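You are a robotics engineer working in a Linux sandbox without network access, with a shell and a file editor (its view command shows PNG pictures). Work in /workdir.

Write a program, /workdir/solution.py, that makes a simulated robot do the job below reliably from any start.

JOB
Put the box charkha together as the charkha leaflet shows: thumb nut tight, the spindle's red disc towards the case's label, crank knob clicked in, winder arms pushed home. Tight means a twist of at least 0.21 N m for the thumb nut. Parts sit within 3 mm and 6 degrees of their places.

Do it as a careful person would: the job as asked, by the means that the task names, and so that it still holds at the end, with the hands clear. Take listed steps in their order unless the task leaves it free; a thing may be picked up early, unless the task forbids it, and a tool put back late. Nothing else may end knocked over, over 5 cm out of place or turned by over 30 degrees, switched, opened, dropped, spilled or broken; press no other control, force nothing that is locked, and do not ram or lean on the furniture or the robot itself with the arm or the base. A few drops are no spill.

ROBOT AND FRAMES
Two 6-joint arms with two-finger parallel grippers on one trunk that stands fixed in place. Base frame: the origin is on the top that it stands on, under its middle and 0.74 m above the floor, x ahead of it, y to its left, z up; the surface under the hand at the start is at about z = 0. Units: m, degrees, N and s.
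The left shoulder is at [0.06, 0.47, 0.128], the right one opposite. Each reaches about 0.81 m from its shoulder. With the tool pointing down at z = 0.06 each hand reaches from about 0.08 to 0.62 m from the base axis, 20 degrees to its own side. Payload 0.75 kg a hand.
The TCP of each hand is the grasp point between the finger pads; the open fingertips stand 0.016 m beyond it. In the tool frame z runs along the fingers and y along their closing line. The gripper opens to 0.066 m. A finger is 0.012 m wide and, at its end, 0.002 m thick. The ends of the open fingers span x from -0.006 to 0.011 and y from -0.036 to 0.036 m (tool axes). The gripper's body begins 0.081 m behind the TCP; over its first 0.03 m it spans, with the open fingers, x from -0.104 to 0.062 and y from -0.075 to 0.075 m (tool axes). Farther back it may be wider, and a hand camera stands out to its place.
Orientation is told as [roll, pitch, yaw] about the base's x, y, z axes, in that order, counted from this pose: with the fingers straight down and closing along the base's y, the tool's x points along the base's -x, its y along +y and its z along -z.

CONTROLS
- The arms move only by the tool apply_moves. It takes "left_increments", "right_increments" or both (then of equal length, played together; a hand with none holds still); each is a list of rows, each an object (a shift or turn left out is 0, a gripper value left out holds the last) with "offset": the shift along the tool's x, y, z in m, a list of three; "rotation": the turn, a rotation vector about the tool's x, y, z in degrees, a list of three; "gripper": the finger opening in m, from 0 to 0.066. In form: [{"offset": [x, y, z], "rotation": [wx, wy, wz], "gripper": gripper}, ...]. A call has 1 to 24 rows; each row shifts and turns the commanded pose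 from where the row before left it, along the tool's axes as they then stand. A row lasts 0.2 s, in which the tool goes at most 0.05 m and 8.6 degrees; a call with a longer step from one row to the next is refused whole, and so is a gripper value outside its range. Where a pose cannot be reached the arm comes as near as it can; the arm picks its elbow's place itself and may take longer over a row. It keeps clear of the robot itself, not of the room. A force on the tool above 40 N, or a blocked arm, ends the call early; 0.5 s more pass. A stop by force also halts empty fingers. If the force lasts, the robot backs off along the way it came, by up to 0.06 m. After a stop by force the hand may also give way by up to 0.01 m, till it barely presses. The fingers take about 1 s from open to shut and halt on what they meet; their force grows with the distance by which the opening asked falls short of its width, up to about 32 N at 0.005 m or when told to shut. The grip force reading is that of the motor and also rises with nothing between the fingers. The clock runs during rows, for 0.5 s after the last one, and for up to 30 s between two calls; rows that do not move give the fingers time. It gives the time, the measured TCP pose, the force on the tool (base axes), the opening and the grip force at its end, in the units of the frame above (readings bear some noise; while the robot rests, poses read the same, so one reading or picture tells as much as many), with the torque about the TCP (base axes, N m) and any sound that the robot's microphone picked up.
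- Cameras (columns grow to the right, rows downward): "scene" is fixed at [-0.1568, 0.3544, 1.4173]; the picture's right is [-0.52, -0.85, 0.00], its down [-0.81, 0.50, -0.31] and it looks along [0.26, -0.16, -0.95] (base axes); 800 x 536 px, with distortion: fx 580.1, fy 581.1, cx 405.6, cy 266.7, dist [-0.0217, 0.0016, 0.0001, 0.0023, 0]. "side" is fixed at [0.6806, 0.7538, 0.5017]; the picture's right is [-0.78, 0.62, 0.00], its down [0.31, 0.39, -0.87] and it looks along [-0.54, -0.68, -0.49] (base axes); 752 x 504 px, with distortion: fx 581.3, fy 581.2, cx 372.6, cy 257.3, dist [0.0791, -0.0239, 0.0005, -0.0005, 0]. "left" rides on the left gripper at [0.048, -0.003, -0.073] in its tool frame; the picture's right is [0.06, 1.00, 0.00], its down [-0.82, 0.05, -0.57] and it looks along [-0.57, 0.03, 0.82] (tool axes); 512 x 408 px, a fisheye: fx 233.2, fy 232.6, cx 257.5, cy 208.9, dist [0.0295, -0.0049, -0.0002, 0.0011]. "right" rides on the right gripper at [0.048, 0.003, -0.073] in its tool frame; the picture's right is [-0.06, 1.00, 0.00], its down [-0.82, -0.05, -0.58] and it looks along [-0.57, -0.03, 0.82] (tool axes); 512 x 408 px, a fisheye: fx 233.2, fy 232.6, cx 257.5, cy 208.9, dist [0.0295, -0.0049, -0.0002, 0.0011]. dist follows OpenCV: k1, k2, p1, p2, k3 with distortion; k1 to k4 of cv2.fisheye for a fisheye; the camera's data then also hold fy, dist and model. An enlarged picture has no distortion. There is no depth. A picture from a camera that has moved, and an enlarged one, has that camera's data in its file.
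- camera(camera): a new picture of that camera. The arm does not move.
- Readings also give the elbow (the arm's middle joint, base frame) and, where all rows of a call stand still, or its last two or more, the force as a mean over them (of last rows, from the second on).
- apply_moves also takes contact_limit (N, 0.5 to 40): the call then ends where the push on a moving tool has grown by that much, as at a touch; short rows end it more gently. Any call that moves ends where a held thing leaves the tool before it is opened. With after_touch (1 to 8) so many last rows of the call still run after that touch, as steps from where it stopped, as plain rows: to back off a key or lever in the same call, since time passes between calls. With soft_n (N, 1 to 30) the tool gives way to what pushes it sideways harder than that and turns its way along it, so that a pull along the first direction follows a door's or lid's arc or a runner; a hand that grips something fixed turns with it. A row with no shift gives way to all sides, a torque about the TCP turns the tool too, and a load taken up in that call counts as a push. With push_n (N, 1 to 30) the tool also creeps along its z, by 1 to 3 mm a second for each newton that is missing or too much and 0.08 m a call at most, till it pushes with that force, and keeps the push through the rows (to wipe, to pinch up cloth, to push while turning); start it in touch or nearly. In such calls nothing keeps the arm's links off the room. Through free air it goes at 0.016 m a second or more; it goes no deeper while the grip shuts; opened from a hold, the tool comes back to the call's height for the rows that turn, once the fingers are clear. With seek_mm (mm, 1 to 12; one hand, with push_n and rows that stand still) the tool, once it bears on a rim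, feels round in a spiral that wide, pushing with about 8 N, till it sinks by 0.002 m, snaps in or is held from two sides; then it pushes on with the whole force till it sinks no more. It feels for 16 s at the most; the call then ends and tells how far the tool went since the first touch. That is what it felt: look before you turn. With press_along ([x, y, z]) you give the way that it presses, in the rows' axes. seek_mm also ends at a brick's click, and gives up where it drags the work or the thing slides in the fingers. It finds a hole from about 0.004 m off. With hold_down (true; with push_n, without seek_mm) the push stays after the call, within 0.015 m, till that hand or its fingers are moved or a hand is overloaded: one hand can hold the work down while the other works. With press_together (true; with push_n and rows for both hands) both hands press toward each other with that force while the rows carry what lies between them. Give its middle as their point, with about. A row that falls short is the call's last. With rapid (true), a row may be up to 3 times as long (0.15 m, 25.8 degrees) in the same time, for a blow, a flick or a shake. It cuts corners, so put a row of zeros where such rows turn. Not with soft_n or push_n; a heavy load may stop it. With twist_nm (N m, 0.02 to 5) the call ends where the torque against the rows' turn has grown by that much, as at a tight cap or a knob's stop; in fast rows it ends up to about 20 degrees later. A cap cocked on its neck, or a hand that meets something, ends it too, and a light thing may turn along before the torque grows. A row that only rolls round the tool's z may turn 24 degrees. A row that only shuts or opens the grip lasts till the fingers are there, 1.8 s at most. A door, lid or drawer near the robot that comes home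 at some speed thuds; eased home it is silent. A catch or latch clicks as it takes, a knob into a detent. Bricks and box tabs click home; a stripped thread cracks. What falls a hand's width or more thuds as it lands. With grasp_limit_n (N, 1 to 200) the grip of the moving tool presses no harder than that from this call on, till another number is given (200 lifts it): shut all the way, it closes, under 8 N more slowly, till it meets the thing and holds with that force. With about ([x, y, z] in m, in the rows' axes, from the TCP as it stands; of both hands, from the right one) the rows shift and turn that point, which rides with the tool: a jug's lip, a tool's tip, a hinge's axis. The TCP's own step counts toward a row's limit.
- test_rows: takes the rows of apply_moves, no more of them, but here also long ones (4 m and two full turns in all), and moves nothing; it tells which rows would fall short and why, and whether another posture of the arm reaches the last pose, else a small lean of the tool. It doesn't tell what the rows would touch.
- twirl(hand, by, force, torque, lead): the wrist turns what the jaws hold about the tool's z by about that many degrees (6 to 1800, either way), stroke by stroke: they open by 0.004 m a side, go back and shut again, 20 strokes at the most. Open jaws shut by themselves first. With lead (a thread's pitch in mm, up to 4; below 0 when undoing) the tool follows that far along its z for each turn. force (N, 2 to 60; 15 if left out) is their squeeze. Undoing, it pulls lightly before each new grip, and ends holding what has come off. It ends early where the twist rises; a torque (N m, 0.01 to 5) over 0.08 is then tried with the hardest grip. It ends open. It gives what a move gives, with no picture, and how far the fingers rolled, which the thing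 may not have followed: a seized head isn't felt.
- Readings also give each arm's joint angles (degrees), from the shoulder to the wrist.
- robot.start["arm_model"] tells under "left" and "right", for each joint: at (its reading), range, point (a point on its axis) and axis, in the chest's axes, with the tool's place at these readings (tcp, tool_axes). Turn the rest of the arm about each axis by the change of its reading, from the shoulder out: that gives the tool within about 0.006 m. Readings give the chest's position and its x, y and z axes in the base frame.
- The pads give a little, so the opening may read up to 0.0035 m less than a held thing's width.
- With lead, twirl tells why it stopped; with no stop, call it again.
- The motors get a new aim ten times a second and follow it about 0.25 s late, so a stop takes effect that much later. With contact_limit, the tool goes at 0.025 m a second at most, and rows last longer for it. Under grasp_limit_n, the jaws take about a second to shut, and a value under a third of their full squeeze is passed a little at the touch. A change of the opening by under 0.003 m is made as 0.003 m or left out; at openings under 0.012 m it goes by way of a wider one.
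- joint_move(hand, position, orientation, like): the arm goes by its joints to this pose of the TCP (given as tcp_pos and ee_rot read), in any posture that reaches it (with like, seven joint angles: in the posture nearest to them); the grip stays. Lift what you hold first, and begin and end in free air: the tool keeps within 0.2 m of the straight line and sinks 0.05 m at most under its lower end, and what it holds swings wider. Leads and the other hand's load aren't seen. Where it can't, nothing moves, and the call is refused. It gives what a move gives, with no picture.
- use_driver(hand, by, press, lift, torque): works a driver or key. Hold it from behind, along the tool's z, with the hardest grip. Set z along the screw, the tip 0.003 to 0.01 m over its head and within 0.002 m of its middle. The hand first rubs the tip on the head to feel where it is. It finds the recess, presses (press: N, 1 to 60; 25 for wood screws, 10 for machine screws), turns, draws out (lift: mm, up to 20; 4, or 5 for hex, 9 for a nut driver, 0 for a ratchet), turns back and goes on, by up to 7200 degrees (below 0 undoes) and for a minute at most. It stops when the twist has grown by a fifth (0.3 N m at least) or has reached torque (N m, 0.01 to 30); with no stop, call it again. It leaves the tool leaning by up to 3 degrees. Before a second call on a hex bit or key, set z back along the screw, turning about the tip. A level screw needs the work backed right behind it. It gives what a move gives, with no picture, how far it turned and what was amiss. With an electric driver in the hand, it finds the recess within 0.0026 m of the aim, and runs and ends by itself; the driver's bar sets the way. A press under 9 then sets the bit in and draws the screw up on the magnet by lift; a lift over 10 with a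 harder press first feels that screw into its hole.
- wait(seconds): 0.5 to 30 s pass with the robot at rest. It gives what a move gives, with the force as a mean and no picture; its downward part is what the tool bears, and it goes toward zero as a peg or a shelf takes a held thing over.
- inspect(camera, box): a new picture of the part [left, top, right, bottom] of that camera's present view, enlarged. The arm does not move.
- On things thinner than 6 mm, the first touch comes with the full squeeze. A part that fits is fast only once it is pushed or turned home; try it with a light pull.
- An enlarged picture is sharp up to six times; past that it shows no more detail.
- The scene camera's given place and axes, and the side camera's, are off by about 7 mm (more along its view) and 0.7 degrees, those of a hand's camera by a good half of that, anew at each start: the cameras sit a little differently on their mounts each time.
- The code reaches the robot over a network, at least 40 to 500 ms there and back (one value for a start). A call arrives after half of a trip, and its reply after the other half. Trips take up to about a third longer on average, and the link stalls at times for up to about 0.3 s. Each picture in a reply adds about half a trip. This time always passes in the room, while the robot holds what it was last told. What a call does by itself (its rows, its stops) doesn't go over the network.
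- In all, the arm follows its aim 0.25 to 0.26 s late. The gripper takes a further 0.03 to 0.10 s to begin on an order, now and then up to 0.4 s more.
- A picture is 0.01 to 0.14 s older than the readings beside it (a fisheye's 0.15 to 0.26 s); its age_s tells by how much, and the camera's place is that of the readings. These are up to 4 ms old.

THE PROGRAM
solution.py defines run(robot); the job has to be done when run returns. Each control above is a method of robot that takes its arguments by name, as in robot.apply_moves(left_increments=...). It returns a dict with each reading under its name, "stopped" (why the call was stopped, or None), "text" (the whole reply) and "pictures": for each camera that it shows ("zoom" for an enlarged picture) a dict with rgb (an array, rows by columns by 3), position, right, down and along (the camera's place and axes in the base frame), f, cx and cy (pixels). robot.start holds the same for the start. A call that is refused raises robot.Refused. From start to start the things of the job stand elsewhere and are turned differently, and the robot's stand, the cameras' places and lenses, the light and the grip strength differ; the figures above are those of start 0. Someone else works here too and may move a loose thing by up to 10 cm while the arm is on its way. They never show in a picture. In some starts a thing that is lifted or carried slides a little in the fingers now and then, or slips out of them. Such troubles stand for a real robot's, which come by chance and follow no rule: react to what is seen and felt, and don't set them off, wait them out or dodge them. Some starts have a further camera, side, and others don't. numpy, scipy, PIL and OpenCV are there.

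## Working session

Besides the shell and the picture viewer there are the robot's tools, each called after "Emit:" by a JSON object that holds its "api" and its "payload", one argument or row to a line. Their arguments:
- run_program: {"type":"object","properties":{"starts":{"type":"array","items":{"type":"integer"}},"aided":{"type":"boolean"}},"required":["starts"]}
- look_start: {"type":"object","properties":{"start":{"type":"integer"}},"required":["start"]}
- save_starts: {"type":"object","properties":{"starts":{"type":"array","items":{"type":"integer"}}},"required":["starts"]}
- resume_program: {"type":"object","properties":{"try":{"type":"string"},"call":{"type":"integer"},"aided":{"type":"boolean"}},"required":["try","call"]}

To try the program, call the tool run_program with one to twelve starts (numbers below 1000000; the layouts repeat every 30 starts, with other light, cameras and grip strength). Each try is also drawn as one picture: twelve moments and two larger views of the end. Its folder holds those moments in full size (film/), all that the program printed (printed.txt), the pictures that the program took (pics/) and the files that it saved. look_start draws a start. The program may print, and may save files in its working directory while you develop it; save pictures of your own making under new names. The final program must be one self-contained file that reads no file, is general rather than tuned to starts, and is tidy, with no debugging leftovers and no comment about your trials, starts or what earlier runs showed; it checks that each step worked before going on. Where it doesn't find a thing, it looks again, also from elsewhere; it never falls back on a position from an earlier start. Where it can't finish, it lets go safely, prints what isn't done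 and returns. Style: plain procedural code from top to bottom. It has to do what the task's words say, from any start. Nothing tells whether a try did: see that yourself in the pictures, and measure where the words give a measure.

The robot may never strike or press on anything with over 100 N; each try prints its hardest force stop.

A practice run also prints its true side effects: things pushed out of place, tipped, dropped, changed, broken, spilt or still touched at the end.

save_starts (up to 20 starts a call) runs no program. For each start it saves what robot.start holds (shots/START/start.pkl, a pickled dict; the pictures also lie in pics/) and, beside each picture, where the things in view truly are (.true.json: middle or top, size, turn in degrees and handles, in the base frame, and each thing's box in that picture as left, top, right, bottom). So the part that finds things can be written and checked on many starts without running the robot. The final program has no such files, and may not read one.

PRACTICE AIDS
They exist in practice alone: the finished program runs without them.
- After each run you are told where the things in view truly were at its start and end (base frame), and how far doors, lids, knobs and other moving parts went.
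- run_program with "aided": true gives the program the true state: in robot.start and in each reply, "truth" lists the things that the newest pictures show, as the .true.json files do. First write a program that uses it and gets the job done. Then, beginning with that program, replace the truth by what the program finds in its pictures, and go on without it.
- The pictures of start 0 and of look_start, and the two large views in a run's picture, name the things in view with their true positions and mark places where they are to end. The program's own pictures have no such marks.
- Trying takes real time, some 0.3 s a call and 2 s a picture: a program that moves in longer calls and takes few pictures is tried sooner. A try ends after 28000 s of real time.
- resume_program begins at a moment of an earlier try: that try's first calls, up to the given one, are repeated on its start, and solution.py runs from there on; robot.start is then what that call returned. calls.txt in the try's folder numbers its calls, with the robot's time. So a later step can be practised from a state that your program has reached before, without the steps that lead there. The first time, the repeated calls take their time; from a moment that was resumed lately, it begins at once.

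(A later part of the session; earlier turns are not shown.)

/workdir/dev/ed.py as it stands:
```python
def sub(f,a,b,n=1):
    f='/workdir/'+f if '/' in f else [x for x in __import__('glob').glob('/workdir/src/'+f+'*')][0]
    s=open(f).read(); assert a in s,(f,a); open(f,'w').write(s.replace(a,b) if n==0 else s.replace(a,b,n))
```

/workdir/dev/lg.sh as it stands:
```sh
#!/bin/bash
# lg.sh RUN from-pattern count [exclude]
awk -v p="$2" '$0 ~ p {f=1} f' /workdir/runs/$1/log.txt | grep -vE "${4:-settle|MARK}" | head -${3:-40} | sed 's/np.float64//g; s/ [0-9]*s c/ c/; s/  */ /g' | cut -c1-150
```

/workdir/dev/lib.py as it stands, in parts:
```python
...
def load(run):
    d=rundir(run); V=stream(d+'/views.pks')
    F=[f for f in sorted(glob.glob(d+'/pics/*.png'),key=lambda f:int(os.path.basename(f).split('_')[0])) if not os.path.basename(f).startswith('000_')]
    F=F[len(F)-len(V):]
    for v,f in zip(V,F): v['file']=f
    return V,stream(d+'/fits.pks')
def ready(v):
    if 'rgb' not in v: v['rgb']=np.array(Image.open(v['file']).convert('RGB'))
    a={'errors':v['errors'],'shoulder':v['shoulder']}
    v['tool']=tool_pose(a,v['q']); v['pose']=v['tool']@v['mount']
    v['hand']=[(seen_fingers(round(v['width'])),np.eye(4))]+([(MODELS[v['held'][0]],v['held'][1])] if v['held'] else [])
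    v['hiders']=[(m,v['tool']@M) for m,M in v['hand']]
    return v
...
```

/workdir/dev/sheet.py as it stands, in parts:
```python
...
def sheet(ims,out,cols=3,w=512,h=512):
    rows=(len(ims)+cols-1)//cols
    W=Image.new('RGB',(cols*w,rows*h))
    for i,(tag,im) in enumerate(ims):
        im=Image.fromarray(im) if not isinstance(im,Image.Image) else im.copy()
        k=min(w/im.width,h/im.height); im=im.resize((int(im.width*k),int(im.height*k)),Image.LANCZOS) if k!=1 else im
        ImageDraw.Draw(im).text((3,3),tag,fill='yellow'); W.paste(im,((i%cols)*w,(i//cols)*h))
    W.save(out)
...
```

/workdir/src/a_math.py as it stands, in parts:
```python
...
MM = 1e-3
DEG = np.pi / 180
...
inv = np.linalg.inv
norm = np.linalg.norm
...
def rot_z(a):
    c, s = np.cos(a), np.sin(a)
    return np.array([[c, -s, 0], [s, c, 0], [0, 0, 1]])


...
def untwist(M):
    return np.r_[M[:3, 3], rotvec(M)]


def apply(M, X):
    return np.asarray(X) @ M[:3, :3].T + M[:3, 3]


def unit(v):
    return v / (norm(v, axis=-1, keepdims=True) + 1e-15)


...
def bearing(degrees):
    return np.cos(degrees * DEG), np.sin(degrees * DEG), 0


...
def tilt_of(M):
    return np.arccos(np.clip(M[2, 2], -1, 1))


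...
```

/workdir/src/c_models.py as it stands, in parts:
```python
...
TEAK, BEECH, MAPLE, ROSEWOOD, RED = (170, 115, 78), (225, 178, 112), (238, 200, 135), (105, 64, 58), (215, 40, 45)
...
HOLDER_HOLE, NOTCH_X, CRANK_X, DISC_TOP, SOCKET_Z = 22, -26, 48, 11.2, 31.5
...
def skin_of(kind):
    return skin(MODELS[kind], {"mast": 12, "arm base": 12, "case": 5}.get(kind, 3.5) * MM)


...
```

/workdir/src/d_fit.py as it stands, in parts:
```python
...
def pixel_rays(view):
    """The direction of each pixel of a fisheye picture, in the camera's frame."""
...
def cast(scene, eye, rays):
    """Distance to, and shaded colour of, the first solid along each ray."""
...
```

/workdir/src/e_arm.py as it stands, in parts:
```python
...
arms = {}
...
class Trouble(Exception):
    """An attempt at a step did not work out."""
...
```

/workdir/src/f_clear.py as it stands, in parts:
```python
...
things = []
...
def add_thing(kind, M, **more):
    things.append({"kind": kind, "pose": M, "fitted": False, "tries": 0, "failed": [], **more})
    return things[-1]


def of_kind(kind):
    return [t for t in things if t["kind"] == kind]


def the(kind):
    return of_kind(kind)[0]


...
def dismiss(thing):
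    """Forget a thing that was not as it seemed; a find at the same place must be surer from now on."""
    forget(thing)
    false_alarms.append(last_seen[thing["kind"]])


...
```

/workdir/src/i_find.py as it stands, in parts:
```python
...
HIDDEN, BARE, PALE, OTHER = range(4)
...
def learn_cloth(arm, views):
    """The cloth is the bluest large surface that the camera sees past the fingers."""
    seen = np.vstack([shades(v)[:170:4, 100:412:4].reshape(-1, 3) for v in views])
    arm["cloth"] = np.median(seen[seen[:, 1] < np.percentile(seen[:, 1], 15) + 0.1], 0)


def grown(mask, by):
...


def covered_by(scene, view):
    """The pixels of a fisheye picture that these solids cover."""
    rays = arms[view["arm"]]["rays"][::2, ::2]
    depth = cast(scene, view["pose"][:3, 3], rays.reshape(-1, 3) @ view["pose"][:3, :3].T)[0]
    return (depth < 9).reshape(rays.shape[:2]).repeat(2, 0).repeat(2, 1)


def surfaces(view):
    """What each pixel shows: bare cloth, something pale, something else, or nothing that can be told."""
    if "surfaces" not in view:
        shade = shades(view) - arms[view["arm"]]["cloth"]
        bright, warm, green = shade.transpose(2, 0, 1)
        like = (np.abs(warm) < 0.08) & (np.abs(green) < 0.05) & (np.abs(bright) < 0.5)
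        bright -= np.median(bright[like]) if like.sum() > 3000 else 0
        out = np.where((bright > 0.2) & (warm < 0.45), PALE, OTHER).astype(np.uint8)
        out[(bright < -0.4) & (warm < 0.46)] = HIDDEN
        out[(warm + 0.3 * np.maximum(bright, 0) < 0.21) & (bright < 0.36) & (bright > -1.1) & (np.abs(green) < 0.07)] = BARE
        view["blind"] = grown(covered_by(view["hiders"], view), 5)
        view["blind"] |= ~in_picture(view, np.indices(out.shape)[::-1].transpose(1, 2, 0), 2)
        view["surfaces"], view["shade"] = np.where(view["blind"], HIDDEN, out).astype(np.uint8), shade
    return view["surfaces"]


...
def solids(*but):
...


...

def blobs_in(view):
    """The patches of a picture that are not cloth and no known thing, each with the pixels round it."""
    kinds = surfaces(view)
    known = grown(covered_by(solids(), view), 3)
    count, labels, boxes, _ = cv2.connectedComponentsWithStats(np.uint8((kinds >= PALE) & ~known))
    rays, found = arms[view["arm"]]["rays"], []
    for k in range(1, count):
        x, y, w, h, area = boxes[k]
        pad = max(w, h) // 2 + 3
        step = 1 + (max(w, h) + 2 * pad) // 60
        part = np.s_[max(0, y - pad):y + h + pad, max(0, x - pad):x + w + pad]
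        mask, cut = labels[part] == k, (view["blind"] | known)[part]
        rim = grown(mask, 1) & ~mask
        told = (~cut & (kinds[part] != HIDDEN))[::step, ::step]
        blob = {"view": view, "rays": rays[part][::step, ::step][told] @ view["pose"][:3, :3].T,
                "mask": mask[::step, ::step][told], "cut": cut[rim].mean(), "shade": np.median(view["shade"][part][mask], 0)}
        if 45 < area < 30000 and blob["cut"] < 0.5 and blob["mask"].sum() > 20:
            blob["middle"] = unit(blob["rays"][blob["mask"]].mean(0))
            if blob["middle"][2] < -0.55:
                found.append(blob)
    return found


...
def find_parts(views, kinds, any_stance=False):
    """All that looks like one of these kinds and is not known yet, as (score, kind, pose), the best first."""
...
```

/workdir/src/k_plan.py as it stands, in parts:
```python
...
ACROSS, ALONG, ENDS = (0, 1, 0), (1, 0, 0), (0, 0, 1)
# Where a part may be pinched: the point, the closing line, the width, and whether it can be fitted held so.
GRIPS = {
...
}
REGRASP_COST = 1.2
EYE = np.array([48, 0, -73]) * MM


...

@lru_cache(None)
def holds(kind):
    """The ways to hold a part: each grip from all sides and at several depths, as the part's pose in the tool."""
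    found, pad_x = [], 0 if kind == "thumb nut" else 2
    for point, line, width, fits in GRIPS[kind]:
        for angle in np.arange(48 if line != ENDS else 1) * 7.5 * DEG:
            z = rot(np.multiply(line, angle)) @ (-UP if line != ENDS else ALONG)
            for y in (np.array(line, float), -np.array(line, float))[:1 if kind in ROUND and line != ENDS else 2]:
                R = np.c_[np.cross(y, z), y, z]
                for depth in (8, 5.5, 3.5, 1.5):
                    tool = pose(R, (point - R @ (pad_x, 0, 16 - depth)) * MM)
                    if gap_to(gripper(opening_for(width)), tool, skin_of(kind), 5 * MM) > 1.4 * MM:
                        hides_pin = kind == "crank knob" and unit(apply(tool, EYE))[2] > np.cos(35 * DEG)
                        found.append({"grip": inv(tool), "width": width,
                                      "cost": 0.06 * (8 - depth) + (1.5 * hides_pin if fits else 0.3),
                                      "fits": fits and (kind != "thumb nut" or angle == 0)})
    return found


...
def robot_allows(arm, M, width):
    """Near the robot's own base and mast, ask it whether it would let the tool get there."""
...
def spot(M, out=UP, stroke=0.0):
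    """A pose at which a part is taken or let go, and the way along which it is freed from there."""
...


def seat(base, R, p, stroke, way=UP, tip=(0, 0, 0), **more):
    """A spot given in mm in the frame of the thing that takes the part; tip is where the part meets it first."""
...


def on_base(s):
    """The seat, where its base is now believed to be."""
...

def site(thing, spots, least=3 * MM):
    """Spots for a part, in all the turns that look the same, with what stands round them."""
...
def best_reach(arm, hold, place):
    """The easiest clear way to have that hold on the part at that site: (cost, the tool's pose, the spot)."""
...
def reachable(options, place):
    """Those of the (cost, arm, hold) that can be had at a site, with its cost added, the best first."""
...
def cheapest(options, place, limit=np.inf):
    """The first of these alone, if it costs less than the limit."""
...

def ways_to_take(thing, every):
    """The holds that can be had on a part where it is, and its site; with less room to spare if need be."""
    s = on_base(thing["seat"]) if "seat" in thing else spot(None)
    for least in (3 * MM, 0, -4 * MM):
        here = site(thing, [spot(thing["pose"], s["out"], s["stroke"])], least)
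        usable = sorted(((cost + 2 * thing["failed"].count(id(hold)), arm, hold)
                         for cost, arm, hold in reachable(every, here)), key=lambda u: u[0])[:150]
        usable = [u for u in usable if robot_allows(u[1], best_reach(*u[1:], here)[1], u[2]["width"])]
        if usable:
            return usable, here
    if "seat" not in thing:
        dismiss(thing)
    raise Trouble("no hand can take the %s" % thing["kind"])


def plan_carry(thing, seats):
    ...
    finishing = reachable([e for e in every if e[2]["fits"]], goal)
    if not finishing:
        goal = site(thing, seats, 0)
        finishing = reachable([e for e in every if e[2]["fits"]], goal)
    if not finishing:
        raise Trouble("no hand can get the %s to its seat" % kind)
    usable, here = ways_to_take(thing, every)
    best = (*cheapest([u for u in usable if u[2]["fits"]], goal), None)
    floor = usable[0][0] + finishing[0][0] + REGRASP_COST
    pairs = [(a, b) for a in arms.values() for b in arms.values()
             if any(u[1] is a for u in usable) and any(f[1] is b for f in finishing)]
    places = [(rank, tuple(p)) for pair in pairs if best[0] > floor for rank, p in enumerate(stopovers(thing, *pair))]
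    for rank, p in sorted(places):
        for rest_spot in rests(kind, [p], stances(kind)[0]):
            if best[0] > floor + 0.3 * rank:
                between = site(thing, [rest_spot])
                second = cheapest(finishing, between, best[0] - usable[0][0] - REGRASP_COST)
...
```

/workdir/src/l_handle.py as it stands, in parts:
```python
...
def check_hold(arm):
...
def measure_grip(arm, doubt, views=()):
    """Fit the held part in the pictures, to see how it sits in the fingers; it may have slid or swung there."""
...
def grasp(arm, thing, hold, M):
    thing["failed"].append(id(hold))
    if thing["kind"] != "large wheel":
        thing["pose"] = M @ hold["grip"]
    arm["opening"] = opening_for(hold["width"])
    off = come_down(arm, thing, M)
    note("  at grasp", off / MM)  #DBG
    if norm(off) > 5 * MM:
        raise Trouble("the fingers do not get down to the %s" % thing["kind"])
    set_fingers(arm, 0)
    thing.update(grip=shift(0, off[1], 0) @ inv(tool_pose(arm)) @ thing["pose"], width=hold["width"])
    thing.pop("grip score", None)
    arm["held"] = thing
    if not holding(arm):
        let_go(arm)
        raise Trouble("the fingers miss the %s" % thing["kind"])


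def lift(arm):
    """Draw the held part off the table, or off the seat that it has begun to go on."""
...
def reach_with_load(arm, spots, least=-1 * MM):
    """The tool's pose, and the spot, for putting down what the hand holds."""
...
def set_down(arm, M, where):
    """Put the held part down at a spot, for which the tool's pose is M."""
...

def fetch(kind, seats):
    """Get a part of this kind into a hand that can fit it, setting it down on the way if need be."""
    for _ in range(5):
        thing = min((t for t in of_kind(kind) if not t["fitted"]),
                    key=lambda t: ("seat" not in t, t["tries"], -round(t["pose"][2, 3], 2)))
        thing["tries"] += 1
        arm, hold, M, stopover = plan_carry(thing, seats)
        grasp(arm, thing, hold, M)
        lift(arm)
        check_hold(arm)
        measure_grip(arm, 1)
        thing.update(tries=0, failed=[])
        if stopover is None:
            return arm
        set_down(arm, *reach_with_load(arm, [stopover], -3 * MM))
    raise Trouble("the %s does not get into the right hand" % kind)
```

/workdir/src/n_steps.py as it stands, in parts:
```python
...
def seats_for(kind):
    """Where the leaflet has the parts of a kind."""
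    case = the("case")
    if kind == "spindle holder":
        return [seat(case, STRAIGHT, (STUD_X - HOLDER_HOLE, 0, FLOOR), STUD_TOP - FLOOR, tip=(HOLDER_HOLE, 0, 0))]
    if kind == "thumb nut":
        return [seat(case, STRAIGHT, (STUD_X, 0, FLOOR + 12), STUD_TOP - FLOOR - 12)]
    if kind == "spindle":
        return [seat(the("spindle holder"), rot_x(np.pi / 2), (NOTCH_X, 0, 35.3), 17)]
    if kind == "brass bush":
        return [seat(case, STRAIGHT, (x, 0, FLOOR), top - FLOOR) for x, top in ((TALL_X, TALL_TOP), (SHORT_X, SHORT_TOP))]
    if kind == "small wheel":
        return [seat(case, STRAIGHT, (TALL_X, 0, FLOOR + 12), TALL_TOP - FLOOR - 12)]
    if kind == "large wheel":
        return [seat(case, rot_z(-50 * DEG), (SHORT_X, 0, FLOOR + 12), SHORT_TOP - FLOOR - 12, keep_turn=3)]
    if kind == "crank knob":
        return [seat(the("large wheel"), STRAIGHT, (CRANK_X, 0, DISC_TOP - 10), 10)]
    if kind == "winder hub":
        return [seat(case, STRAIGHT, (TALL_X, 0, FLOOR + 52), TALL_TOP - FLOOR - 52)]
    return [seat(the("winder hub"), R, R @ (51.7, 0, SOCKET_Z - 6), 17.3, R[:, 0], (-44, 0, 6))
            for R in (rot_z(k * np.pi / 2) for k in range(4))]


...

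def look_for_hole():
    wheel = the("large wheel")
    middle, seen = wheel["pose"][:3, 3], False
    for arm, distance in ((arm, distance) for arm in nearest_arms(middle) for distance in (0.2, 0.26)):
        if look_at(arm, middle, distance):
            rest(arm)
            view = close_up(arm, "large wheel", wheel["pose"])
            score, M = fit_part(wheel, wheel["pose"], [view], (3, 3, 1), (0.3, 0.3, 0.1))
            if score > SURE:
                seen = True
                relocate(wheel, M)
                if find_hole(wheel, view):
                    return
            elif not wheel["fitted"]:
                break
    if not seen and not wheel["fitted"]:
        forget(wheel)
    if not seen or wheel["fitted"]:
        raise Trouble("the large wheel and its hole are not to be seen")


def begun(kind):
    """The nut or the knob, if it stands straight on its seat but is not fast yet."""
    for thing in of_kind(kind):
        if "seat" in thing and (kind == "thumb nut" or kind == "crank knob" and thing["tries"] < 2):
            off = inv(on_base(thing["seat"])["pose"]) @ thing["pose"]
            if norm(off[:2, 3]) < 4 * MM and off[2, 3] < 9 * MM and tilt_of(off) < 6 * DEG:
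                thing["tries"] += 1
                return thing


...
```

```bash
cd /workdir/dev && python3 - <<'E'
from ed import sub
import re
s=open('/workdir/src/k_plan.py').read()
a=s.index('# Where a part may be pinched'); b=s.index('REGRASP_COST')
s=s[:a]+'''# Where a part may be pinched: the point, the closing line, the width, and a cost unless it can be fitted held so.
GRIPS = {
    "spindle holder": [((20, 0, 7), ACROSS, 58, 0), ((-8, 0, 7), ACROSS, 58, 0.3),
                       *[((NOTCH_X, y, 27), bearing(side * angle), width, cost) for y in (25, -25) for side in (1, -1)
                         for angle, width, cost in ((8, 23, 0.3), (36, 22, 0.6), (62, 12, 2), (90, 8, 0.3))]],
    "thumb nut": [((0, 0, 12), ACROSS, 27.7, 0)],
    "spindle": [((0, 0, 8), ACROSS, 13.5, 0)],
    "brass bush": [((0, 0, 7), ACROSS, 18, 0)],
    "small wheel": [((0, 0, 34), ACROSS, 30.4, 0)],
    "large wheel": [((0, 0, 22), ACROSS, 30.6, 0)],
    "crank knob": [((0, 0, 30), ACROSS, 17.8, 0), ((0, 0, 20.5), ENDS, 41, 0.3)],
    "winder hub": [((0, 0, 28), ACROSS, 50, 0)],
    "winder arm": [((14, 0, 7), ACROSS, 12.2, 0), ((-25, 0, 7), ACROSS, 12.2, 0.3),
                   *[((37, 0, 23), bearing(angle), 8, 0.3) for angle in range(0, 180, 30)]],
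}
'''+s[b:]
open('/workdir/src/k_plan.py','w').write(s)
sub('k_','''((8, 23, 0.3), (36, 22, 0.6), (62, 12, 2), (90, 8, 0.3))]],''','''((8, 23, 0.3), (36, 22, 0.6), (62, 12, 2), (90, 8, 0.3))
                         if side > 0 or angle < 90]],''')
sub('k_','''EYE = np.array([48, 0, -73]) * MM
''','''EYE, SIGHT = np.array([48, 0, -73]) * MM, unit(np.array([-0.57, 0, 0.82]))
''')
sub('k_','''@lru_cache(None)
def holds(kind):''','''def blindness(kind, tool):
    """The cost of a hold with which the camera does not see the part go into its seat."""
    if kind == "crank knob":
        return 1.5 * (unit(apply(tool, EYE))[2] > np.cos(35 * DEG))
    socket = apply(inv(tool), np.array([-76, 0, -12]) * MM)
    return 3 * (kind == "winder arm" and unit(socket - EYE) @ SIGHT < np.cos(62.5 * DEG))


@lru_cache(None)
def holds(kind):''')
sub('k_','for point, line, width, fits in GRIPS[kind]:','for point, line, width, cost in GRIPS[kind]:')
sub('k_','''                        hides_pin = kind == "crank knob" and unit(apply(tool, EYE))[2] > np.cos(35 * DEG)
                        found.append({"grip": inv(tool), "width": width,
                                      "cost": 0.06 * (8 - depth) + (1.5 * hides_pin if fits else 0.3),
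                                      "fits": fits and (kind != "thumb nut" or angle == 0)})
''','''                        found.append({"grip": inv(tool), "width": width, "cost": 0.06 * (8 - depth) + cost,
                                      "fits": not cost and (kind != "thumb nut" or angle == 0),
                                      "blind": blindness(kind, tool)})
''')
s=open('/workdir/src/k_plan.py').read()
a=s.index('def ways_to_take'); b=s.index('    floor = usable[0][0]')
s=s[:a]+'''def every_hold(thing):
    """All (cost, arm, hold) for a part; a hold costs more for each like one that came to nothing."""
    def failures(arm, hold):
        return sum(a is arm and norm(untwist(inv(h["grip"]) @ hold["grip"]) / np.repeat((0.02, 10 * DEG), 3)) < 1
                   for a, h in thing["failed"])

    return [(hold["cost"] + 0.7 * failures(arm, hold), arm, hold)
            for hold in holds(thing["kind"]) for arm in arms.values()]


def ways_to_take(thing, every):
    """The holds that can be had on a part where it is, and its site; with less room to spare if need be."""
    s = on_base(thing["seat"]) if "seat" in thing else spot(None)
    for least in (3 * MM, 0, -4 * MM):
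        here = site(thing, [spot(thing["pose"], s["out"], s["stroke"])], least)
        usable = [(cost, arm, hold) for cost, arm, hold in reachable(every, here)[:150]
                  if robot_allows(arm, best_reach(arm, hold, here)[1], hold["width"])]
        if usable:
            return usable, here
    if "seat" not in thing:
        dismiss(thing)
    raise Trouble("no hand can take the %s" % thing["kind"])


def fitting(options):
    return sorted(((cost + hold["blind"], arm, hold) for cost, arm, hold in options if hold["fits"]), key=lambda o: o[0])


def plan_carry(thing, seats, direct=True):
    """How to take a part for one of its seats: (arm, hold, tool pose, a spot to take it anew from or None)."""
    kind, goal, every = thing["kind"], site(thing, seats), every_hold(thing)
    finishing = reachable(fitting(every), goal)
    if not finishing:
        goal = site(thing, seats, 0)
        finishing = reachable(fitting(every), goal)
    if not finishing:
        raise Trouble("no hand can get the %s to its seat" % kind)
    usable, here = ways_to_take(thing, every)
    best = (*cheapest(fitting(usable) if direct else [], goal), None)
'''+s[b:]
open('/workdir/src/k_plan.py','w').write(s)
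sub('l_','''    thing["failed"].append(id(hold))
''','''    thing["failed"].append((arm, hold))
''')
s=open('/workdir/src/l_handle.py').read()
a=s.index('def fetch(kind, seats)')
s=s[:a]+'''def take(thing, seats, direct=True):
    """Pick a part up. Returns the arm if it can fit the part held so; else sets it down to be taken anew."""
    arm, hold, M, stopover = plan_carry(thing, seats, direct)
    grasp(arm, thing, hold, M)
    lift(arm)
    check_hold(arm)
    measure_grip(arm, 1)
    if stopover is None:
        return arm
    set_down(arm, *reach_with_load(arm, [stopover], -3 * MM))
    thing["failed"].pop()


def fetch(kind, seats):
    """Get a part of this kind into a hand that can fit it."""
    thing = min((t for t in of_kind(kind) if not t["fitted"]),
                key=lambda t: ("seat" not in t, t["tries"], -round(t["pose"][2, 3], 2)))
    thing["tries"] += 1
    for _ in range(5):
        arm = take(thing, seats)
        if arm:
            thing["tries"] = 0
            return arm
    raise Trouble("the %s does not get into the right hand" % kind)
'''
open('/workdir/src/l_handle.py','w').write(s)
sub('n_','''    return [seat(the("winder hub"), R, R @ (51.7, 0, SOCKET_Z - 6), 17.3, R[:, 0], (-44, 0, 6))
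            for R in (rot_z(k * np.pi / 2) for k in range(4))]
''','''    return sockets(the("winder hub"))


def sockets(hub):
    return [seat(hub, R, R @ (51.7, 0, SOCKET_Z - 6), 17.3, R[:, 0], (-44, 0, 6))
            for R in (rot_z(k * np.pi / 2) for k in range(4))]
''')
sub('n_','''def begun(kind):''','''def make_room():
    """Move those winder arms to a free place that would be hard to get at under the finished winder."""
    hub = {"kind": "winder hub", "pose": seats_for("winder hub")[0]["pose"]}
    winder = [apply(hub["pose"], skin_of("winder hub")), *[apply(s["pose"], skin_of("winder arm")) for s in sockets(hub)]]
    for thing in of_kind("winder arm"):
        if "seat" not in thing and not thing["failed"]:
            now = site(thing, [spot(thing["pose"])])
            later = dict(now, points=np.vstack([now["points"], *winder]), known={})
            if cheapest(every_hold(thing), later)[0] > min(cheapest(every_hold(thing), now)[0] + 0.7, 5):
                take(thing, sockets(hub), direct=False)


def begun(kind):''')
sub('n_','''            look_for_hole()
        arm = fetch''','''            look_for_hole()
        if kind == "winder hub":
            make_room()
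        arm = fetch''')
# finder on things
sub('i_','''def blobs_in(view):
    """The patches of a picture that are not cloth and no known thing, each with the pixels round it."""
    kinds = surfaces(view)
    known = grown(covered_by(solids(), view), 3)
    count, labels, boxes, _ = cv2.connectedComponentsWithStats(np.uint8((kinds >= PALE) & ~known))
    rays, found = arms[view["arm"]]["rays"], []
''','''def odd_pixels(view, on_things):
    """The pixels that are not what should be there, those that known things hide, and those that tell nothing."""
    kinds = surfaces(view)
    depth, colour = render(solids(), view)
    known = grown(depth < 9, 3)
    odd, hidden, dark = (kinds >= PALE) & ~known, view["blind"] | known, kinds == HIDDEN
    for wood in (TEAK, BEECH) if on_things else ():
        inside = ~grown(np.abs(colour[..., 0] / colour[..., 2] - wood[0] / wood[2]) > 0.01, 2) & ~view["blind"] & ~dark
        if inside.any():
            _, warm, green = np.abs(view["shade"] - np.median(view["shade"][inside], 0)).transpose(2, 0, 1)
            odd |= inside & ((green > 0.07) | (warm > 0.3))
            hidden &= ~inside
    return odd, hidden, dark


def blobs_in(view, on_things):
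    """The patches of a picture that are not cloth and no known thing, each with the pixels round it."""
    odd, hidden, dark = odd_pixels(view, on_things)
    bridged = odd | grown(odd, 3) & hidden & on_things
    count, labels, boxes, _ = cv2.connectedComponentsWithStats(np.uint8(bridged))
    rays, found = arms[view["arm"]]["rays"], []
''')
sub('i_','''        mask, cut = labels[part] == k, (view["blind"] | known)[part]
''','''        mask, cut = (labels[part] == k) & odd[part], hidden[part]
''')
sub('i_','''(~cut & (kinds[part] != HIDDEN))[::step, ::step]''','''~(cut | dark[part])[::step, ::step]''')
sub('i_','''def covered_by(scene, view):
    """The pixels of a fisheye picture that these solids cover."""
    rays = arms[view["arm"]]["rays"][::2, ::2]
    depth = cast(scene, view["pose"][:3, 3], rays.reshape(-1, 3) @ view["pose"][:3, :3].T)[0]
    return (depth < 9).reshape(rays.shape[:2]).repeat(2, 0).repeat(2, 1)
''','''def render(scene, view):
    """The distance to these solids, and their colour, at each pixel of a fisheye picture."""
    rays = arms[view["arm"]]["rays"][::2, ::2]
    return [a.reshape(*rays.shape[:2], *a.shape[1:]).repeat(2, 0).repeat(2, 1)
            for a in cast(scene, view["pose"][:3, 3], rays.reshape(-1, 3) @ view["pose"][:3, :3].T)]
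''')
sub('i_','grown(covered_by(view["hiders"], view), 5)','grown(render(view["hiders"], view)[0] < 9, 5)')
E
cat > t_hunt.py <<'E'
# t_hunt.py RUN "[pics]" kind : run the finder on recorded views
from lib import *
def scene(run,ns,drop=None):
    V,F=load(run); arms.clear(); things.clear()
    for v in V[:28]:
        if v.get('model')=='fisheye' and v['arm'] not in arms: arms[v['arm']]={'name':v['arm'],'rays':pixel_rays(ready(v)),'held':None}
    for n,a in arms.items(): learn_cloth(a,[ready(v) for v in V[:24] if v['arm']==n and v.get('model')=='fisheye' and v['pose' if 0 else 'width']>60][-8:])
    vs=[ready(V[n]) for n in ns]
    for k,P,f in vs[0]['things']:
        if k!=drop: add_thing(k,P)
    return vs
if __name__=='__main__':
    vs=scene(sys.argv[1],eval(sys.argv[2]),sys.argv[3]); ims=[]
    for v in vs:
        odd,hid,dark=odd_pixels(v,True); im=v['rgb'].copy(); im[hid]//=2; im[odd]=im[odd]//2+np.uint8([0,127,0]); ims.append((str(v['n']),im))
        print(v['n'],len(blobs_in(v,True)))
    t=time.time()
    if len(sys.argv)>4:
        for sc,k,M in find_parts(vs,[sys.argv[3]],True): print('%.2f'%sc,M[:3,3]*1000,tilt_of(M)/DEG)
    print(time.time()-t)
    sheet(ims,'s.png',min(3,len(ims)),640,510)
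E
../dev/lg.sh 027_start63 "set down" 8; python3 t_hunt.py 027_start63 "[42,43,44]" "thumb nut"
```

```text
[p40 c107] set down [ 1.65 -0.23 -0.56]
[p41 c111] look thumb nut [1.16 0.57] [-0.05 0.05 -0.41] [ 0.01 -0.01 0.41]
[p41 c111] plan thumb nut 0.17 left goal width 27.70 depth 0.15 least 3.00 tilt 0.01
[p42 c116] look thumb nut [1.61 0.79] [ 0.55 -2.05 0.17] [ 0. 0.01 -0.33]
[p42 c118] at grasp [-0.73 1.19 -1.12]
[p42 c120] cut short left stopped in row 4 (left hand): the held thing left the tool; the commanded pose is now the measured one []
[p42 c120] TROUBLE the left hand was stopped (stopped in row 4 (left hand): the held thing left the tool; the commanded pose is now the measured one)
[p72 c199] cut short left None ["left hand out of reach, approached as far as the arm can: row 22 (row 22: the arm would meet the robot's body; short 
42 3
43 4
44 3
1.1444091796875e-05src:1177: RuntimeWarning: Mean of empty slice.
numpy/_core/_methods.py:144: RuntimeWarning: invalid value encountered in scalar divide
  ret = ret.dtype.type(ret / rcount)
numpy/_core/fromnumeric.py:3860: RuntimeWarning: Mean of empty slice.
  return _methods._mean(a, axis=axis, dtype=dtype,
numpy/_core/_methods.py:136: RuntimeWarning: invalid value encountered in divide
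  ret = um.true_divide(
```

View /workdir/dev/s.png

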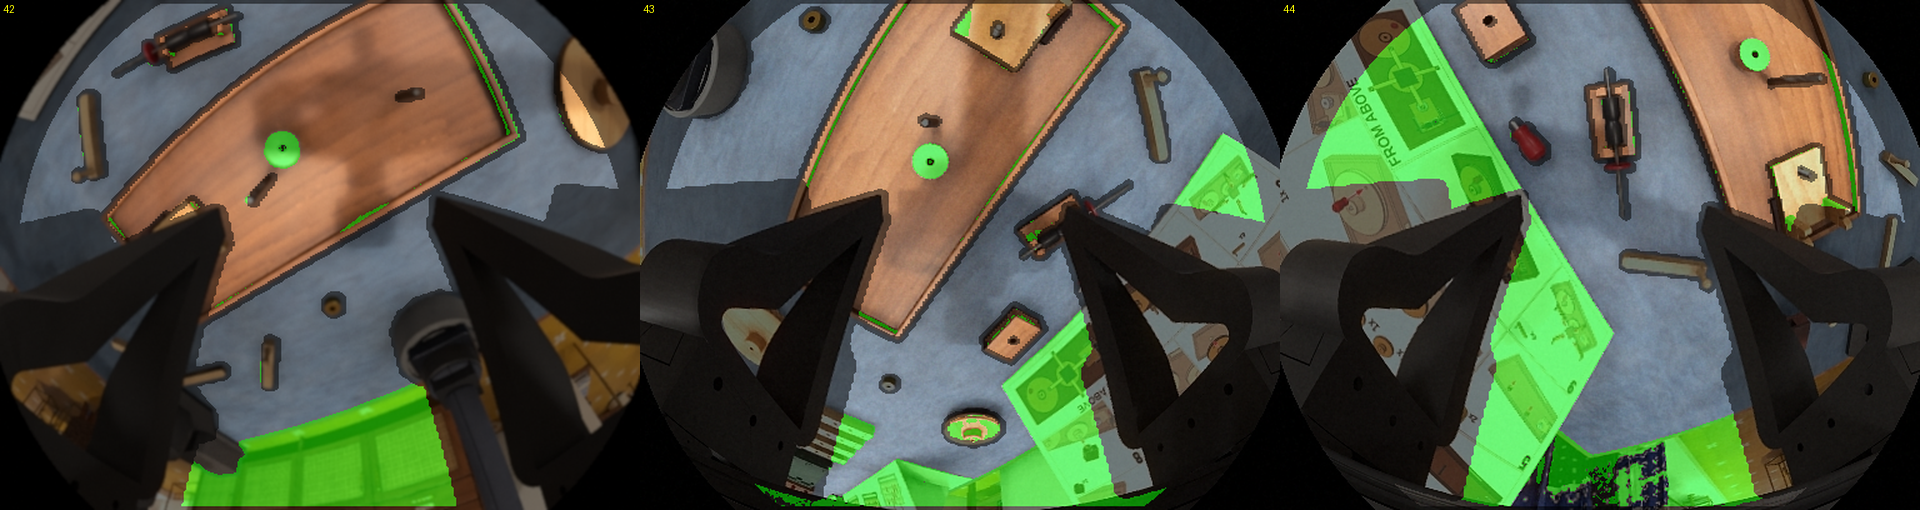

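```bash
cd /workdir; ls; wc -l src/*; cat src/i_find.py
```

```text
build.sh
dev
pics
runs
shots
solution.py
src
start0
   104 src/a_math.py
    90 src/b_solids.py
   151 src/c_models.py
   216 src/d_fit.py
   211 src/e_arm.py
   151 src/f_clear.py
    64 src/g_look.py
    54 src/h_calib.py
   220 src/i_find.py
   142 src/j_survey.py
   249 src/k_plan.py
   225 src/l_handle.py
   355 src/m_fitting.py
   175 src/n_steps.py
  2407 total
# ---------------------------------------------------------------- finding things on the cloth

HIDDEN, BARE, PALE, OTHER = range(4)
CELL = 4 * MM
GRID = np.stack(np.meshgrid(np.arange(-0.16, 0.84, CELL), np.arange(-0.72, 0.8, CELL), 0, indexing="ij"), -1)[:, :, 0]


def shades(view):
    """Brightness, warmth and greenness of each pixel."""
    g = np.log(cv2.GaussianBlur(view["rgb"], (0, 0), 0.7).astype(np.float32) + 8)
    return np.stack([g.mean(2), g[..., 0] - g[..., 2], g[..., 1] - (g[..., 0] + g[..., 2]) / 2], 2)


def learn_cloth(arm, views):
    """The cloth is the bluest large surface that the camera sees past the fingers."""
    seen = np.vstack([shades(v)[:170:4, 100:412:4].reshape(-1, 3) for v in views])
    arm["cloth"] = np.median(seen[seen[:, 1] < np.percentile(seen[:, 1], 15) + 0.1], 0)


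def grown(mask, by):
    return cv2.dilate(mask.astype(np.uint8), cv2.getStructuringElement(cv2.MORPH_ELLIPSE, (2 * by + 1,) * 2)) > 0


def render(scene, view):
    """The distance to these solids, and their colour, at each pixel of a fisheye picture."""
    rays = arms[view["arm"]]["rays"][::2, ::2]
    return [a.reshape(*rays.shape[:2], *a.shape[1:]).repeat(2, 0).repeat(2, 1)
            for a in cast(scene, view["pose"][:3, 3], rays.reshape(-1, 3) @ view["pose"][:3, :3].T)]


def surfaces(view):
    """What each pixel shows: bare cloth, something pale, something else, or nothing that can be told."""
    if "surfaces" not in view:
        shade = shades(view) - arms[view["arm"]]["cloth"]
        bright, warm, green = shade.transpose(2, 0, 1)
        like = (np.abs(warm) < 0.08) & (np.abs(green) < 0.05) & (np.abs(bright) < 0.5)
        bright -= np.median(bright[like]) if like.sum() > 3000 else 0
        out = np.where((bright > 0.2) & (warm < 0.45), PALE, OTHER).astype(np.uint8)
        out[(bright < -0.4) & (warm < 0.46)] = HIDDEN
        out[(warm + 0.3 * np.maximum(bright, 0) < 0.21) & (bright < 0.36) & (bright > -1.1) & (np.abs(green) < 0.07)] = BARE
        view["blind"] = grown(render(view["hiders"], view)[0] < 9, 5)
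        view["blind"] |= ~in_picture(view, np.indices(out.shape)[::-1].transpose(1, 2, 0), 2)
        view["surfaces"], view["shade"] = np.where(view["blind"], HIDDEN, out).astype(np.uint8), shade
    return view["surfaces"]


def table_votes(views):
    """For each kind of surface and each cell of the table, in how many views it is seen there."""
    votes = np.zeros((4, *GRID.shape[:2]), np.float32)
    for view in views:
        u = pixels(view, apply(inv(view["pose"]), GRID)).astype(np.float32)
        seen = cv2.remap(surfaces(view), u[..., 0], u[..., 1], cv2.INTER_NEAREST)
        away = norm(GRID - view["pose"][:3, 3], axis=2) / view["pose"][2, 3]
        votes += (seen == np.arange(4)[:, None, None]) * np.clip(3 - 1.4 * away, 0, 1)
    return votes


def guess_case(views):
    """Where a patch of the case's size and wood lies in a border of cloth."""
    votes = table_votes(views)
    wood = (votes[OTHER] - votes[BARE] - votes[PALE]) / (votes[1:].sum(0) + 0.5)
    cloth = votes[BARE] / (votes[1:].sum(0) + 0.5)
    offsets = np.indices((131, 131)).transpose(1, 2, 0) * CELL - 65 * CELL
    best = (-9, None)
    for yaw in np.arange(0, np.pi, 5 * DEG):
        beyond = (np.abs(offsets @ rot_z(yaw)[:2, :2]) - (0.19, 0.08)).max(2)
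        inside, border = np.float32(beyond < 0), np.float32((beyond > 0.01) & (beyond < 0.035))
        score = cv2.filter2D(wood, -1, inside / inside.sum()) + cv2.filter2D(cloth, -1, border / border.sum())
        best = max(best, (score.max(), upright(GRID.reshape(-1, 3)[score.argmax()], yaw)), key=lambda b: b[0])
    return best[1] if best[0] > 0.9 else None


def map_strangers(views):
    """Points on what stands on the table besides the known things: low clutter, and leaflets that slope up."""
    votes = table_votes(views)
    seen = votes[1:].sum(0)
    known = np.zeros(seen.shape, bool)
    for thing in things:
        if thing["kind"] != "strangers":
            cells = np.round((apply(thing["pose"], skin_of(thing["kind"])) - GRID[0, 0]) / CELL).astype(int)
            known[tuple(np.clip(cells[:, :2], 0, np.array(known.shape) - 1).T)] = True
    taken = (votes[BARE] < 0.15 * seen + 0.3) & ~grown(known, 3)
    taken = grown(~grown(~taken, 1), 1)
    ahead = np.r_[np.zeros(24), np.ones(25)][:, None] / 25
    paper = cv2.filter2D(np.float32(votes[PALE] >= 0.4 * seen), -1, ahead) > 0.3
    foot = (cv2.filter2D(np.float32(taken), -1, ahead) > 0.95) & paper & (GRID[..., 0] > 0.4)
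    rise = 1.4 * CELL * np.cumsum(np.maximum.accumulate(foot, 0), 0)
    height = np.maximum(np.minimum(rise, 0.28), taken * np.where(seen > 0.3, 0.022, 0.06))
    height = cv2.dilate(height, np.ones((2, 2)))[::2, ::2]
    base = cv2.erode(height, np.ones((3, 3)))
    return np.vstack([(GRID[::2, ::2] + (height - drop)[..., None] * UP)[height - drop > base * (drop > 0)]
                      for drop in np.arange(0, 0.28, 0.012)])


def solids(*but):
    return [(MODELS[t["kind"]], t["pose"]) for t in things
            if t["kind"] in MODELS and not in_hand(t) and not any(t is b for b in but)]


def loose(kind, M, shifts, turns):
    """The spread of a part that may be shifted along the base's axes and turned about them at its middle."""
    R = M[:3, :3].T
    return np.block([[R * shifts, np.cross(middle_of(kind), R.T).T * turns], [0 * R, R * turns]])


def odd_pixels(view, on_things):
    """The pixels that are not what should be there, those that known things hide, and those that tell nothing."""
    kinds = surfaces(view)
    depth, colour = render(solids(), view)
    known = grown(depth < 9, 3)
    odd, hidden, dark = (kinds >= PALE) & ~known, view["blind"] | known, kinds == HIDDEN
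    for wood in (TEAK, BEECH) if on_things else ():
        inside = ~grown(np.abs(colour[..., 0] / colour[..., 2] - wood[0] / wood[2]) > 0.01, 2) & ~view["blind"] & ~dark
        if inside.any():
            _, warm, green = np.abs(view["shade"] - np.median(view["shade"][inside], 0)).transpose(2, 0, 1)
            odd |= inside & ((green > 0.07) | (warm > 0.3))
            hidden &= ~inside
    return odd, hidden, dark


def blobs_in(view, on_things):
    """The patches of a picture that are not cloth and no known thing, each with the pixels round it."""
    odd, hidden, dark = odd_pixels(view, on_things)
    bridged = odd | grown(odd, 3) & hidden & on_things
    count, labels, boxes, _ = cv2.connectedComponentsWithStats(np.uint8(bridged))
    rays, found = arms[view["arm"]]["rays"], []
    for k in range(1, count):
        x, y, w, h, area = boxes[k]
        pad = max(w, h) // 2 + 3
        step = 1 + (max(w, h) + 2 * pad) // 60
        part = np.s_[max(0, y - pad):y + h + pad, max(0, x - pad):x + w + pad]
        mask, cut = (labels[part] == k) & odd[part], hidden[part]
        rim = grown(mask, 1) & ~mask
        told = ~(cut | dark[part])[::step, ::step]
        blob = {"view": view, "rays": rays[part][::step, ::step][told] @ view["pose"][:3, :3].T,
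                "mask": mask[::step, ::step][told], "cut": cut[rim].mean(), "shade": np.median(view["shade"][part][mask], 0)}
        if 45 < area < 30000 and blob["cut"] < 0.5 and blob["mask"].sum() > 20:
            blob["middle"] = unit(blob["rays"][blob["mask"]].mean(0))
            if blob["middle"][2] < -0.55:
                found.append(blob)
    return found


def match_shape(blob, kind, stance, floor):
    """The pose, in one stance, whose silhouette is most like the blob, and how much they overlap."""
    eye, rays, mask = blob["view"]["pose"][:3, 3], blob["rays"], blob["mask"]
    height = floor + apply(stance, middle_of(kind))[2]

    def on_plane(ray):
        return (eye + ray * (height - eye[2]) / ray[2]) * (1, 1, 0)

    best = (0, None)
    for yaw in np.arange(1 if kind in ROUND and abs(stance[2, 2]) > 0.999 else 24) * 15 * DEG:
        M = upright(on_plane(blob["middle"]) + floor * UP, yaw) @ stance
        hit = cast([(MODELS[kind], M)], eye, rays)[0] < 9
        if not 0.35 < hit.sum() / mask.sum() < 2:
            break
        M = shift(*on_plane(blob["middle"]) - on_plane(rays[hit].mean(0))) @ M
        hit = cast([(MODELS[kind], M)], eye, rays)[0] < 9
        best = max(best, ((hit & mask).sum() / (hit | mask).sum(), M), key=lambda b: b[0])
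    return best


def colour_fits(kind, shade):
    bright, warm, green = shade
    if kind == "crank knob":
        return green < -0.17
    if kind == "thumb nut":
        return warm < 0.55 and bright > -0.1
    if kind == "winder hub":
        return green < -0.03 and bright < 0.15
    return green > -0.03 if kind in ("spindle holder", "winder arm", "small wheel", "large wheel", "brass bush") else True


def best_views(views, kind, M, count=3):
    """The views in which a part at M is nearest and least hidden."""
    ranked = []
    for view in views:
        u = pixels(view, apply(inv(view["pose"]) @ M, skin_of(kind)[::9]))
        inside = in_picture(view, u)
        surfaces(view)
        share = (~view["blind"][tuple(u[inside].astype(int).T[::-1])]).sum() / len(u)
        if share > 0.6:
            ranked.append((norm(view["pose"][:3, 3] - M[:3, 3]) / share ** 2, len(ranked), view))
    return [view for _, _, view in sorted(ranked)[:count]]


def confirm(kind, M, views):
    """Fit a guess to the edges in the best views. Returns the mean score and pose."""
    others = solids()
    for turn in (8 * DEG, 2 * DEG):
        spread = loose(kind, M, np.array([2.5, 2.5, 0.3]) * MM, np.array([0.002, 0.002, turn]))
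        fits = [fit(MODELS[kind], M, [view], spread, others) for view in best_views(views, kind, M)]
        if not fits:
            return 0, M
        scores = np.array([f[1] for f in fits])
        M = M @ twist(np.average([untwist(inv(M) @ f[0]) for f in fits], 0, scores ** 4 + 1e-9))
    return scores.mean(), M


def find_parts(views, kinds, any_stance=False):
    """All that looks like one of these kinds and is not known yet, as (score, kind, pose), the best first."""
    blobs = sorted((b for v in views for b in blobs_in(v)), key=lambda b: b["middle"][2] + 2 * b["cut"])
    found = []
    for blob in blobs:
        eye = blob["view"]["pose"][:3, 3]
        sure = [(MODELS[kind], M) for score, kind, M in found if score > 0.66]
        if (cast(sure, eye, blob["rays"][blob["mask"]])[0] < 9).mean() > 0.3:
            continue
        guesses = [(*match_shape(blob, kind, stance, 0), kind) for kind in kinds if colour_fits(kind, blob["shade"])
                   for stance in stances(kind)[:None if any_stance else 1]]
        guesses = sorted((g for g in guesses if g[0] > 0.52), key=lambda g: -g[0])[:3]
        for overlap, M, kind in guesses:
            score, M = confirm(kind, M, views)
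            if kind not in SPINNING or abs(M[2, 2]) < 0.9:
                score, M = max((score, M), confirm(kind, end_for_end(kind, M), views), key=lambda f: f[0])
            found.append((score * min(1, overlap + 0.2) * (1 - 0.3 * blob["cut"]), kind, M))
    found.sort(key=lambda f: -f[0])
    centres = [apply(M, middle_of(kind)) for _, kind, M in found]
    return [f for k, f in enumerate(found) if f[0] > SURE and all(norm(c - centres[k]) > 0.02 for c in centres[:k])]
```

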